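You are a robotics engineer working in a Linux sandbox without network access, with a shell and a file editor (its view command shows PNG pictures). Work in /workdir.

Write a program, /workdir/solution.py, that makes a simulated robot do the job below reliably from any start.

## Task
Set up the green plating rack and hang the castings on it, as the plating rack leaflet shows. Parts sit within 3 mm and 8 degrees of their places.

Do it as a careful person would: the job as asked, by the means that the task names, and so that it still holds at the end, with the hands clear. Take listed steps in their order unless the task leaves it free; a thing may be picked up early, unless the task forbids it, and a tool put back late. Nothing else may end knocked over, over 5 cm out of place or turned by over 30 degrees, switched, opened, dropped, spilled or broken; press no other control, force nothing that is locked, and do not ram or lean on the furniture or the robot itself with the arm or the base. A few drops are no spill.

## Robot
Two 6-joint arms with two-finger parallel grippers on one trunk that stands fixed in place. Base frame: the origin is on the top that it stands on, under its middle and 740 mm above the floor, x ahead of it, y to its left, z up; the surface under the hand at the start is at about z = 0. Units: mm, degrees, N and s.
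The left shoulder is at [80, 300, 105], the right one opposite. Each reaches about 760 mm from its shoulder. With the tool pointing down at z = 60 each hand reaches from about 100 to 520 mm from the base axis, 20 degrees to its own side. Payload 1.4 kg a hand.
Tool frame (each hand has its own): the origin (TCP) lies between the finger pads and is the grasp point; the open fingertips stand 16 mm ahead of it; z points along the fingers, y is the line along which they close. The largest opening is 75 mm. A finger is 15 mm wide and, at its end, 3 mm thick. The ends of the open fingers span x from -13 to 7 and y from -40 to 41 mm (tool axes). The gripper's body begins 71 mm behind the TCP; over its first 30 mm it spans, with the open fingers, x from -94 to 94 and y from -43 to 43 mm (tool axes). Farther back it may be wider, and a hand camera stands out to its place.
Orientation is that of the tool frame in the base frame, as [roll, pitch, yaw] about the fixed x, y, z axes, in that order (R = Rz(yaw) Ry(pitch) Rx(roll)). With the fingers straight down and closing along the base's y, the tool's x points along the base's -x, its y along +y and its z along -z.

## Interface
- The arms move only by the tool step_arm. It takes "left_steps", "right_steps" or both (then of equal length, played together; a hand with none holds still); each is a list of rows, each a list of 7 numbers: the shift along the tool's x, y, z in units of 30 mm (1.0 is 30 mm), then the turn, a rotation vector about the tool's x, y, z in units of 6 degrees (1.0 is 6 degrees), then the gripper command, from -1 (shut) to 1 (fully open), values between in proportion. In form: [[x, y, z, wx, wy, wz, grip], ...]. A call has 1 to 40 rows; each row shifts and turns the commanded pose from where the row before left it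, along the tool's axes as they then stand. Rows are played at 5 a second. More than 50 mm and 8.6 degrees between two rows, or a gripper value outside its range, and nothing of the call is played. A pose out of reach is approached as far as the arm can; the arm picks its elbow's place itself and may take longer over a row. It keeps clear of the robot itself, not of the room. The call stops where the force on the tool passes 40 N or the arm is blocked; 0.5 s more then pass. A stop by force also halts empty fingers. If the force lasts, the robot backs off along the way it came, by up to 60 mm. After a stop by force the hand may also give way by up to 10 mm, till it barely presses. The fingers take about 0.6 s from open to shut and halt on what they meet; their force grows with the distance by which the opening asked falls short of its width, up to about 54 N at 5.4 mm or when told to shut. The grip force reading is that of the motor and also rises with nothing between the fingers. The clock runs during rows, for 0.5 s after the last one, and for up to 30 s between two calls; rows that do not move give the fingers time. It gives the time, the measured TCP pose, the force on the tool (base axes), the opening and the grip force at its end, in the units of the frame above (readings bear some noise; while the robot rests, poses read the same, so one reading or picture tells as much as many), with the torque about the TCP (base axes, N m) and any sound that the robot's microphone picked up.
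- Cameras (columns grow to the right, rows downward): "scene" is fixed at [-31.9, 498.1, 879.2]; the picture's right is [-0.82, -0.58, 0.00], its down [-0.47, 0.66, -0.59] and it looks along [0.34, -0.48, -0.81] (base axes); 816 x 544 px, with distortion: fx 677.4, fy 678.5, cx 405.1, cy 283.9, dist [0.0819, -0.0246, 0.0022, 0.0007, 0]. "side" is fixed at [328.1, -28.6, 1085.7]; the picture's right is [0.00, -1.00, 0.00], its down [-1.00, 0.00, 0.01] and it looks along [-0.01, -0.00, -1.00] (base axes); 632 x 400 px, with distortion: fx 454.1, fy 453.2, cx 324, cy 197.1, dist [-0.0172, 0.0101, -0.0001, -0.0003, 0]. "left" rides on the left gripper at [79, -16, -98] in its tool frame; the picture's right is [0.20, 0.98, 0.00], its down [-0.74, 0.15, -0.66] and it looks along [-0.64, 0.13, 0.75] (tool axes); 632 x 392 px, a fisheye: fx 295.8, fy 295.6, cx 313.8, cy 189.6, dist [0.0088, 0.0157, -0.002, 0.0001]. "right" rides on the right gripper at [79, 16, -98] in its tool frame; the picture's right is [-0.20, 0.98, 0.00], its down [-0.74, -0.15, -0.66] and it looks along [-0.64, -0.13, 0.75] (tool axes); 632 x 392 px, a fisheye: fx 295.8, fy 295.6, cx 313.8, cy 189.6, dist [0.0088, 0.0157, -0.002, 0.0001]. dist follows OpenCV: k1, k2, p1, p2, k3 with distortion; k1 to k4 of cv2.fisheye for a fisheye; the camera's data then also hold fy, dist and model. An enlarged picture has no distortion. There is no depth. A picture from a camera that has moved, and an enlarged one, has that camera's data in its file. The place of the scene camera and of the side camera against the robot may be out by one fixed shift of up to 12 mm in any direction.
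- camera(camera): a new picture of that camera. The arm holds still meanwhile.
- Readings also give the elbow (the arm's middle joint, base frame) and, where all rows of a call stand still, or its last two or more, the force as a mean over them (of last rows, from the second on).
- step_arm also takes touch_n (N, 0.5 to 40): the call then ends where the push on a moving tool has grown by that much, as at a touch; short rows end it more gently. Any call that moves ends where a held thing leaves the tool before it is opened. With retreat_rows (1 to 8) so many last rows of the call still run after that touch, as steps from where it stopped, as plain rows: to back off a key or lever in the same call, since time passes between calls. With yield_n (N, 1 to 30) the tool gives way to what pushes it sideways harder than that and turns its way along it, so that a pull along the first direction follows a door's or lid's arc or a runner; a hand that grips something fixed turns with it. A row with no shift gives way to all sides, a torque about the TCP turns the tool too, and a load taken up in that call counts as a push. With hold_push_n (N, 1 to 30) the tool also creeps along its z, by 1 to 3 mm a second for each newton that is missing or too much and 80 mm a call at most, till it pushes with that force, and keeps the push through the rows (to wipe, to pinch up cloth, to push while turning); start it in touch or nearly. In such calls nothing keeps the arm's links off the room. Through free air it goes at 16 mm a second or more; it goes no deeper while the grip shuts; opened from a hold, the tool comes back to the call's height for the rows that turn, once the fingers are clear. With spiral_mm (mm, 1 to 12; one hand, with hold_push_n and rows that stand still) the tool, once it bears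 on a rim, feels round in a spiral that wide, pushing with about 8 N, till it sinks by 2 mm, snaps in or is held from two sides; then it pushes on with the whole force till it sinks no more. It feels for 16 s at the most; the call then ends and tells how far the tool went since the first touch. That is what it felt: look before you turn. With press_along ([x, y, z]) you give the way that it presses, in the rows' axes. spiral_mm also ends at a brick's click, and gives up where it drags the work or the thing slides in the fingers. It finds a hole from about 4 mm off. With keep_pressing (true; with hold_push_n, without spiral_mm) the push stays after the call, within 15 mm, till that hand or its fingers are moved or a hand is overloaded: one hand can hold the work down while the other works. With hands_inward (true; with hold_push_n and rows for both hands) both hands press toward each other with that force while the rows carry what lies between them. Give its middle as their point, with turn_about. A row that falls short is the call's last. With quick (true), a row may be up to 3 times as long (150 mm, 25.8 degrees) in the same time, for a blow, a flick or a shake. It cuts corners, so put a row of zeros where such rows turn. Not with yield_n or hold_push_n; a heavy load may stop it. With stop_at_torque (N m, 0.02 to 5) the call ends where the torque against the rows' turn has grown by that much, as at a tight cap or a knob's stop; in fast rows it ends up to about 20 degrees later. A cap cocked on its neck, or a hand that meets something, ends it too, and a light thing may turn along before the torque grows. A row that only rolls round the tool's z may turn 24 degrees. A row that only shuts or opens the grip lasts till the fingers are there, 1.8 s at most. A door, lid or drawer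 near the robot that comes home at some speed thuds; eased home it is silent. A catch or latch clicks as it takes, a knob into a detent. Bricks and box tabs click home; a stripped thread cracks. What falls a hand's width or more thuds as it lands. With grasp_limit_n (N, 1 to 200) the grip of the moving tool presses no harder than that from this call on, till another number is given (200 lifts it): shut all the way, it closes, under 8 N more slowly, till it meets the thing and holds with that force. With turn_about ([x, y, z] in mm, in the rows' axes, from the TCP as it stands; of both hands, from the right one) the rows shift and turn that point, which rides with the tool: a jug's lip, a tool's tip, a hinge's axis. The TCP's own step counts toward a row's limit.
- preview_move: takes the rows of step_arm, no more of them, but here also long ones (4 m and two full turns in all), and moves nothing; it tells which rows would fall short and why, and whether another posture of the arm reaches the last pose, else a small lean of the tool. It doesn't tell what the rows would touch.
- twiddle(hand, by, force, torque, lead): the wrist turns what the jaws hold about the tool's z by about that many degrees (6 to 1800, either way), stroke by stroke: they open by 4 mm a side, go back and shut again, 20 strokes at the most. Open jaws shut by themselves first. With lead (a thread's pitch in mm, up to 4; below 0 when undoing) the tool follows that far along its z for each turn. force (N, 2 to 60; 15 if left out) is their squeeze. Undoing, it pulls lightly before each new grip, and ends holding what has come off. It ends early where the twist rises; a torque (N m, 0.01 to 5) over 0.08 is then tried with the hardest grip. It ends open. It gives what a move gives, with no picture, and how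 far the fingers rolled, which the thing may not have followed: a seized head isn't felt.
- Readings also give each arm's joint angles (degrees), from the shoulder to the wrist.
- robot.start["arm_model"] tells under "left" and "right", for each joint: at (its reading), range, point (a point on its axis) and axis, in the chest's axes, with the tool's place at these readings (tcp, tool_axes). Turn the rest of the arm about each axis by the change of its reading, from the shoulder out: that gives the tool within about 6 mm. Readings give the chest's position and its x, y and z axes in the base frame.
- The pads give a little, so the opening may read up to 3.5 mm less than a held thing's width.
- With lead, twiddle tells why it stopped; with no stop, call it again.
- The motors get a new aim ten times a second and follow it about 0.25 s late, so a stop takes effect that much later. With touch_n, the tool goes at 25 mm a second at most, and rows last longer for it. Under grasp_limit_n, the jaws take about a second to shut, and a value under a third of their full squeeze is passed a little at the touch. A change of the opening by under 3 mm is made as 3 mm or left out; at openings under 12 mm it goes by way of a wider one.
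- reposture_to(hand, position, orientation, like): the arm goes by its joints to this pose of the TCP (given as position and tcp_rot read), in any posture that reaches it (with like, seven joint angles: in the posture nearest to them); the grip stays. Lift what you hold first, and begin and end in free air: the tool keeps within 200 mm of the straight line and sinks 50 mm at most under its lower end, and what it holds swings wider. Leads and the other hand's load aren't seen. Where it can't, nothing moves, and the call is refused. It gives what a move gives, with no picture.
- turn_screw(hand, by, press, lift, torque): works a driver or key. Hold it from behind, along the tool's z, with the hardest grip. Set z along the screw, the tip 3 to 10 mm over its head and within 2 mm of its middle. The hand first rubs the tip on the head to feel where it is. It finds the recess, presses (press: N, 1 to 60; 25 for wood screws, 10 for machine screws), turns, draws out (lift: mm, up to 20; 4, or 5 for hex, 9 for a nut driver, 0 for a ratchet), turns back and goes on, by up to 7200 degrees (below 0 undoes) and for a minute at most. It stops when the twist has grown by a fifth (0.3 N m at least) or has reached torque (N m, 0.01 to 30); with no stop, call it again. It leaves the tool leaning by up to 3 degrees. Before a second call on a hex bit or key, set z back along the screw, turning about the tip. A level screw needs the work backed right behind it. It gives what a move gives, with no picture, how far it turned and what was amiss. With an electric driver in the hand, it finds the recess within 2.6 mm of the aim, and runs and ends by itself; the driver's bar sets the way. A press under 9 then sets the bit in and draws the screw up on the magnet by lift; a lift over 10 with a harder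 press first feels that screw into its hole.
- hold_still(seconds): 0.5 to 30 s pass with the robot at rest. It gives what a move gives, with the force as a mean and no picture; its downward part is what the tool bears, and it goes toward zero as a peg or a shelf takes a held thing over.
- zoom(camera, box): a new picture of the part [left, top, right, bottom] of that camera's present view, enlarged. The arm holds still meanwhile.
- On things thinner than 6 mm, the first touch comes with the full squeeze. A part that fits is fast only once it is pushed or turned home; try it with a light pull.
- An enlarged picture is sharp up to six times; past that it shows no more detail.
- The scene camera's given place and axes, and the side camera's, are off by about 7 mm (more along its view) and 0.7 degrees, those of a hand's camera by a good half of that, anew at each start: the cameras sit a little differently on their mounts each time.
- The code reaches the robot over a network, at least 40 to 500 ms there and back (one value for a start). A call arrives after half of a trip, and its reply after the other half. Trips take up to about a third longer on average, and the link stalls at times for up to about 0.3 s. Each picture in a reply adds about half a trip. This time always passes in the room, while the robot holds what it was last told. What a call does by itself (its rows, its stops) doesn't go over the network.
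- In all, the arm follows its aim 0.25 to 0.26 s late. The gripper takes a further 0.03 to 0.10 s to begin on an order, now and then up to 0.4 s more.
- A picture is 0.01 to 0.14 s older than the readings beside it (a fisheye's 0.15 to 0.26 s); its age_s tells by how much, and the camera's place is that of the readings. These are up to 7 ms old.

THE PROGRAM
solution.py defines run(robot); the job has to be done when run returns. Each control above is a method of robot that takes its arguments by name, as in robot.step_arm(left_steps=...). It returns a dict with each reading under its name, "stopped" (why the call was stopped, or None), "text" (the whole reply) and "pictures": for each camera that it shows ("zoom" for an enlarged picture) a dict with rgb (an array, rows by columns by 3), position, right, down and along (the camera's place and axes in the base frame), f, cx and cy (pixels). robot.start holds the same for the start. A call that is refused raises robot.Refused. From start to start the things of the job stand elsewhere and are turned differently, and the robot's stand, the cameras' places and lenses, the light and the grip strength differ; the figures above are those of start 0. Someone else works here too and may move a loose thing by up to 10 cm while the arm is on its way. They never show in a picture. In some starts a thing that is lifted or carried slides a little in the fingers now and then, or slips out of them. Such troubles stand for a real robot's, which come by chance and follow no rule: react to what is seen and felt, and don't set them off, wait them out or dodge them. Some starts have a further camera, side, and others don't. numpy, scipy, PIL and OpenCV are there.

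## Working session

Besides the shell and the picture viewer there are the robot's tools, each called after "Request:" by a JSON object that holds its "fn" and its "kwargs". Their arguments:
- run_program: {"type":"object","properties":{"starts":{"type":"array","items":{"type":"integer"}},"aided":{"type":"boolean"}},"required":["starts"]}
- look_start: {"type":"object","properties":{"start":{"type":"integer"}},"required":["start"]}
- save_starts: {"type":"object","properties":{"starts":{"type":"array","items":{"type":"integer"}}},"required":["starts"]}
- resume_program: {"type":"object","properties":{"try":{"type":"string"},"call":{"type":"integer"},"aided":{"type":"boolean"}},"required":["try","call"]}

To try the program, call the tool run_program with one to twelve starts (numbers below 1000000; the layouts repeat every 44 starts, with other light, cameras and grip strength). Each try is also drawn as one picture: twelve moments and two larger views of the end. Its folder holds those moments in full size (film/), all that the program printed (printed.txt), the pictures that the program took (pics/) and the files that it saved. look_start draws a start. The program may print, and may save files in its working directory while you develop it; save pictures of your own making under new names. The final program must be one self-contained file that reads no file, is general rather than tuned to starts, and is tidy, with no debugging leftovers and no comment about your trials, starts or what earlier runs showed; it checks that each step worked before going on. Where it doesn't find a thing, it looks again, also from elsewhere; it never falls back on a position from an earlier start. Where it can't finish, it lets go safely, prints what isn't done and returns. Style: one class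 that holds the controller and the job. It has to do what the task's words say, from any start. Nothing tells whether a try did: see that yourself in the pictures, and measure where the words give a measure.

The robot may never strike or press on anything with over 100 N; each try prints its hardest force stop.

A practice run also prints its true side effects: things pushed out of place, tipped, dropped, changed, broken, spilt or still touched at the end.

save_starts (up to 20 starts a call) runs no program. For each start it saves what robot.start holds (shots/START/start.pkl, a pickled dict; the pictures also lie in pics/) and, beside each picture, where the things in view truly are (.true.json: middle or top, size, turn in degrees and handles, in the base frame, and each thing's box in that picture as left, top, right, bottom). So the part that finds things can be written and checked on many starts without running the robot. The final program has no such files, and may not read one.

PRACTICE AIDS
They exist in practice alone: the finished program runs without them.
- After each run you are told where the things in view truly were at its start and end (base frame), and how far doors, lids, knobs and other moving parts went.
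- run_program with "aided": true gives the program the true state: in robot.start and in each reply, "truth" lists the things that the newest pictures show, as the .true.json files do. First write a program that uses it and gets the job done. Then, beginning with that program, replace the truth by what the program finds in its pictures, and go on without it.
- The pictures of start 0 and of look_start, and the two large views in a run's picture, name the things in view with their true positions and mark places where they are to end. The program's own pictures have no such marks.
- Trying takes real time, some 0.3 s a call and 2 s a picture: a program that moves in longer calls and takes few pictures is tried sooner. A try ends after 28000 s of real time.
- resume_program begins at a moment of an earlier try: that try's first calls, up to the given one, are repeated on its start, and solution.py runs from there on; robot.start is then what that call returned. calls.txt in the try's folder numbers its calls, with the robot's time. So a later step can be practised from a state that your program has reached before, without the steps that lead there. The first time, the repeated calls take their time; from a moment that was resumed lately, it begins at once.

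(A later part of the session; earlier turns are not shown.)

```bash
cd /workdir && cat a102.py; echo ------; cat a105.py; echo -----; cat a53.py; sed -n 249,321p src/p4.py; sed -n 391,413p src/p4.py; sed -n 453,504p src/p4.py
```

```text
from fake import *
W=sys.stdout.write
j=make('27')
j.things=[t for t in j.things if t.kind in('frame','tray','block')]
def put(s): j.things.append(Bag(kind=s.kind,pose=j.rack.pose@s.pose,seat=s,on_rack=s.pose))
for s in j.seats[:3]: put(s)
for k in range(3):
  for s in j.seats[3+4*k:7+4*k]: put(s)
  for s in j.seats[3+4*k:7+4*k]:
    me=next(t for t in j.things if t.seat is s);r=RADIUS[s.kind];res=[]
    for arm in j.arms:
      for yaw in (90,-90):
        best=None
        for lean in (0,8,16,24):
          for roll in range(-70,41,10):
            if leeway(j.solve(arm,me.pose@frame(-21,0,9)@frame(ry=-lean)@frame(rz=yaw)@frame(ry=180-roll)@frame(0,0,-20)))<2: continue
            for phi in (-90,-60,-30,0,30,60,90):
              c=np.array([1.5,12])+(r-1.5)*np.array([np.sin(np.radians(phi)),np.cos(np.radians(phi))])
              T=me.pose@frame(ry=-lean)@frame(rz=yaw)@frame(ry=180-roll)@frame(-c[0],0,-c[1]);g=9;lw=99;cl=99
              for sh,op in (((0,0,1.3),12),((-2,0,9),6),((-11,0,9),6),((-21,0,9),6),((-21,0,35),6)):
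                P=frame(*j.rack.pose[:3,:3]@sh)@T;q=j.solve(arm,P);lw=min(lw,leeway(q));q=np.nan_to_num(q);b=j.body_balls(arm,q,P,op);g=j.gap(b,MAST,[me],g);cl=min(cl,j.clutter_gap(b,False))
                if g<-8: break
              m=min(g,lw/3)-lean/30
              if not best or m>best[0]: best=(round(m,1),arm.name[0],yaw,lean,roll,phi,round(g,1),round(lw),round(cl))
        if best: res.append(best)
    W(f"{s.kind[0]} {s.pose[1,3]:.0f} "+' '.join(str(x).replace('np.float64','') for x in sorted(res,reverse=True)[:2])+'\n')
------
from v import *
import gc,collections
for name,ns in {'54.109':[1105,389,328,226,1264,588],'54.99':[629],'64.530':[278,403,284,290,296,410,406,274,396,349],'57.199':[173,180,194]}.items():
    D=load(name)
    for n in ns:
        f,v,h,sh=fitview(D,n);r=fit(v,sh,f['guess'],f['cov'],h)
        print(name,n,f"{f['score']:.2f}",twist(inv(f['guess'])@f['pose']).round(1),f"-> {r.score:.2f}",twist(inv(f['guess'])@r.pose).round(1))
-----
from v import *
for r,n in(('31.25',127),('38.23',182),('38.23',183),('51.42',378)):
    f,view,hidden,sh=fitview(load(r),n);pose=f['pose'];body = grown(paint(view, SHAPES['bar'].hulls, pose), 4);o=[]
    for middle in (-136, -92, 92, 136):
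        within = abs(middle) < 100
        at = project(view, apply(pose, np.mgrid[0:1, middle - 13:middle + 14:2, -6:7:6].reshape(3, -1).T))[None]
        g = sample(tint(view, 'green'), at)[sample(hidden if within else hidden | body, at, 1) == 0];o.append((len(g),np.percentile(g,[25,50,75]).round(2) if len(g) else 0))
    print(r,n,o)
    # ------------------------------------------------------------ finding the loose parts

    def loose(self, kind):
        return [thing for thing in self.things if thing.kind == kind and not thing.seat]

    def seated(self, kind):
        return [thing for thing in self.things if thing.kind == kind and thing.seat]

    def missing(self, kind):
        return sum(seat.kind == kind for seat in self.seats) - sum(thing.kind == kind for thing in self.things)

    def is_wanted(self, kind, pose):
        """Whether a part seen there would be a new one, at a place that the hands have not found empty twice."""
        return (self.missing(kind) > 0 and all(norm((thing.pose - pose)[:3, 3]) > 15 for thing in self.loose(kind))
                and sum(norm(place - pose[:3, 3]) < 10 for place in self.empty_places) < 2)

    def note(self, kind, pose):
        self.things.append(Bag(kind=kind, pose=pose, seat=None, on_rack=None, lead=1.))

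    def note_seated(self, thing):
        self.things += [thing] * (not thing.seat.thing)
        thing.seat.thing = thing

    def forget(self, thing):
        self.things = [other for other in self.things if other is not thing]
        self.in_doubt = True
        if thing.seat:
            thing.seat.thing = None

    def top_under(self, point):
        """The height of the tray, the block, the rack's plate or the table at a point."""
        tops = [(thing.pose, SHAPES[thing.kind].half * [1, 1, 2]) for thing in self.loose('tray') + self.loose('block')]
        return next((size[2] for pose, size in tops + [(self.rack.pose, PLATE)]
                     if (abs(apply(inv(pose), point)) < size)[:2].all()), 0.)

    def identify(self, view, kind, blob):
        """The pose in which a part of this kind explains a patch best."""
        shape, hidden, top = SHAPES[kind], self.masked(view), self.top_under(blob.middle)
        pixel = project(view, blob.middle)
        for block in self.loose('block'):
            (point, camera), half = apply(inv(block.pose), [blob.middle, view.pose[:3, 3]]), SHAPES['block'].half
            if (point - np.clip(point, -half, half))[:2] @ (camera - point)[:2] < 0:  # it lies behind the block
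                hidden |= grown(paint(view, SHAPES['block'].hulls, block.pose), 2)

        def on_patch(pose):
            middle = apply(pose, shape.edges[:, :3].mean(0))
            return frame(*(ground(view, pixel, middle[2]) - middle)) @ pose

        if kind == 'hook':
            poses = [frame(z=top, rz=yaw) @ rest for rest in resting(kind) for yaw in range(0, 360, 15)]
        elif kind in RADIUS:
            upright, flat = resting(kind)
            poses = [frame(z=min(top, 5), rz=yaw) @ upright for yaw in range(0, 180, 15)] + [frame(z=top) @ flat]
        else:  # a bar's body looks much the same however it lies, so its prongs have to tell
            spare, fits = max(0, 231 - blob.length) / 2, []
            for (number, rest), turn in itertools.product(enumerate(resting(kind)), (90, -90)):
                centred = on_patch(frame(z=top, rz=blob.heading + turn) @ rest)
                poses = [centred @ frame(y=shift) for shift in {0, -spare, spare}]
                found = best_fit(view, shape, poses, [4, 4, 1, 1.5, 1.5, 3], hidden)
                prongs = support(view, SHAPES['prongs'], found.pose, hidden) / 2
                tips = prong_tips_show(view, found.pose, hidden)
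                fits.append((found.score * (1 + tips) + prongs - number / 9, found))
            return max(fits, key=lambda pair: pair[0])[1]
        found = best_fit(view, shape, list(map(on_patch, poses)), [4, 4, 1, 1.5, 1.5, 9], hidden)
        if found.score > .8 or not any(tried.kind == kind for tried in self.tries):
            return found
        poses = propped(poses[-1] if kind in RADIUS else found.pose)
        if kind == 'hook':  # it can also lie on its back
            poses += [frame(z=top + 7, rz=yaw) @ frame(ry=-99) @ frame(rz=roll)
                      for yaw in range(0, 360, 15) for roll in (0, -30, 30, -58, 58)]
        tilted = best_fit(view, shape, list(map(on_patch, poses)), [4, 4, 2, 8, 8, 9], hidden)
        return tilted if tilted.score > max(.72, found.score + .12) else found

    def find_parts(self, wide):
        """Adds the parts that a wide view shows and that are not known yet."""
        if self.missing('medium hoop') or self.missing('large hoop'):
            self.find_tray(wide)
        if wide.name in self.fixed:
            self.find_block(wide)
        self.map_clutter()
        green = (tint(wide, 'green') > .14) & (self.masked(wide, margin=3) == 0)
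        leads = [(blob, ['bar']) for blob in blobs(wide, green, 9) if 110 < blob.length < 300 and blob.width < 60]
        leads += [(blob, ['medium hoop'] if blob.gold else ['ring', 'hook']) for blob in self.warm_blobs(wide)]
        if self.searched_all or any(tried.kind == 'large hoop' for tried in self.tries):
            leads += [(blob, ['large hoop']) for blob in self.silver_blobs(wide)]
        for blob, kinds in sorted(leads, key=lambda lead: self.clutter_at(lead[0].middle)):
            if not any(self.missing(kind) for kind in kinds) or self.clutter_at(blob.middle) > 22:
                continue
            ends = apply(frame(*blob.middle, rz=blob.heading), CORNERS * [blob.length / 2, blob.width / 2, 0])
            view = self.look_at(wide.name, ends, 35)
            kind, found = max(((kind, self.identify(view, kind, blob)) for kind in kinds), key=lambda x: x[1].score)
            share = found.count / outline_length(view, SHAPES[kind], found.pose)
            if share > .35 and found.score > max(.62, 1.1 - .6 * share) and self.is_wanted(kind, found.pose) \
                    and stands_out(view, SHAPES[kind], found.pose, self.masked(view)):
                self.note(kind, found.pose)

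    def overview(self, name):
        """A fixed camera's whole view, which is kept for the map."""
        wide = self.wide_views(name)[0]
        wide.bare, wide.taken, wide.plain = table_and_clutter(wide)
        wide.known = wide.hidden.copy()
        self.overviews = self.overviews[-5:] + [wide]
        return wide

    def survey(self):
        """Looks afresh, from one stance of the arms after another, until every loose part is known."""
        self.things = [thing for thing in self.things if thing.seat or thing.kind not in PARTS]
        self.overviews, self.in_doubt = [], False
        hands = [arm.name for arm in self.arms]
        stances = [(None, self.fixed), ((-45, 45), [*self.fixed, *hands]), ((0, 0), [*hands, *self.fixed]),
                   ((-75, 75), hands), ((40, -40), [*hands, *self.fixed]), ((75, 0), self.fixed)]
        for number, (swings, names) in enumerate(stances):
            if swings:
                for arm, swing in zip(self.arms, swings):
                    self.attempt(self.park, arm, swing)
            else:
                self.uncover(self.rack.pose)
            wides = {name: [self.overview(name)] for name in names if name in self.fixed}
            if not swings:
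                self.check_rack()
            for name in names:
                for wide in wides.get(name) or self.wide_views(name):
                    self.find_parts(wide)
                    if not any(self.missing(kind) for kind in PARTS) and (self.loose('block') or number > 1):
                        self.map_clutter()
                        return
        self.empty_places, self.searched_all = [], True

    def raise_arm(self, arm):
        self.get_in_step(arm)
        self.sight_fingers(arm)
        self.drive(arm, [arm.q + [0, -22, 0, 0, 0, 0], PARKED - [0, 0, 15, 0, 0, 0], PARKED])

    def get_ready(self):
        """Finds the rack, and calibrates the arms and the cameras on it."""
        for name in self.fixed:
            self.overview(name)
        self.map_walls()
        self.find_rack()
        self.things = [self.rack]
        for arm in self.arms:
            self.calibrate_arm(arm)
        self.map_clutter()
        self.uncover(self.rack.pose)
        for name in self.fixed:
            if view := self.gauged_view(name):
                self.fixed[name] = view.pose
```

```bash
cd /workdir && python3 - <<'E'
import glob,re
for f in sorted(glob.glob('runs/0[2-6]*/log.txt')):
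    L=open(f).read().split('\n');kind=step=''
    out=[]
    for i,l in enumerate(L):
        m=re.search(r'\] (pick|seat_part|set_down|turn_hook|shift_casting) (\w+)? ?(.*)',l)
        if m: step=m.group(1);kind=m.group(3) or kind
        if 'text step_arm' in l and 'left the tool' in l:
            nxt=[re.search(r'!! (\w+)',x).group(1) for x in L[i:i+4] if '!! ' in x]
            out.append(f"{kind.strip()}:{'/'.join(nxt)}:r{re.search(r'row (\d+)',l).group(1)}")
    if out: print(f[5:-8].replace('_start','.'),' '.join(out))
E
grep -n -B3 -A1 -i "left the" runs/067_start575/calls.txt | cut -c1-200; sed -n 120,135p runs/067_start575/calls.txt | cut -c1-120
```

```text
021.4 bar::r10 bar:seat_part:r11
022.4 bar::r11
028.14 hook:set_down:r7
029.17 hook::r9
029.19 ring:travel/pick:r15
030.22 hook::r4
031.25 large hoop:pick:r3 medium hoop:pick/shift_casting:r3
039.23 bar::r10
040.23 large hoop:travel/set_down:r15
040.6 bar:travel/seat_part:r8 bar::r8
041.23 bar::r13 ring:travel/set_down:r21
051.42 bar::r9
052.42 bar:travel/seat_part:r12
053.103 bar::r12
053.104 bar::r10 hook::r9
053.99 bar::r13 bar:travel/seat_part:r11
054.106 bar:travel/set_down:r21
054.109 bar:travel:r8 bar:travel:r8 bar:travel/set_down:r14
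054.110 bar:travel/seat_part:r9
054.112 bar::r9 bar:set_down:r5
054.99 bar::r10 bar::r8
055.152 hook::r7
055.158 bar::r9
057.208 ring:travel/set_down:r37
120 265.1 s step_arm
121 268.0 s step_arm
122 271.1 s step_arm
123 274.1 s step_arm
124 277.2 s step_arm
125 280.6 s step_arm
126 282.1 s step_arm
127 285.0 s step_arm
128 286.3 s reposture_to
129 290.7 s step_arm
130 291.1 s zoom
131 294.9 s step_arm
132 295.3 s zoom
133 297.6 s step_arm
134 299.2 s step_arm
135 302.9 s step_arm
```

```bash
cd /workdir && cp -r src old/src_066 && cat > t9.py <<'E'
NOSIDE=False;MAXBAD=12;ATTEMPTS=8
def main(j):
    rng=np.random.default_rng(int(abs(sum(j.robot.start['left_position'])*100+sum(j.robot.start['right_position'])*1000)))
    k=int(rng.integers(3));drive=j.drive
    def dropping(arm,path,pace=30.,free=True):
        if arm.held and pace>20 and D.seat is j.seats[k] and not getattr(D,'dropped',0):
            Q=np.array([arm.q]+list(path));s=np.r_[0,np.cumsum(norm(np.diff(Q,axis=0)*REACH,axis=1))];t=np.linspace(0,1,60);a=s[-1]*t*t*(3-2*t)
            qs=np.array([np.interp(a,s,c) for c in Q.T]).T;P=[inv(j.rack.pose)@j.tool_pose(arm,q)@arm.hold for q in qs]
            over=[i for i,p in enumerate(P) if (abs(p[:2,3])<[90,150]).all()]
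            if over:
                i=int(rng.choice(over));D.dropped=1;drive(arm,[q for q,x in zip(Q[1:],s[1:]) if x<a[i]]+[qs[i]],pace)
                j.set_grip(arm,30);j.set_grip(arm,0);L('DROP',k,len(over),twist(P[i]).round());_print('drop',k,twist(P[i]).round());raise Setback('dropped')
        drive(arm,path,pace,free)
    j.drive=dropping
    for n in j.fixed: j.overview(n)
    for a in j.arms: j.attempt(j.raise_arm,a)
    j.get_ready()
    j.complete(j.seats[:3])
    j.uncover(j.rack.pose)
    for n in j.fixed: j.gauged_view(n)
E
./mk.sh t9.py
```

```text
2578 solution.py
```

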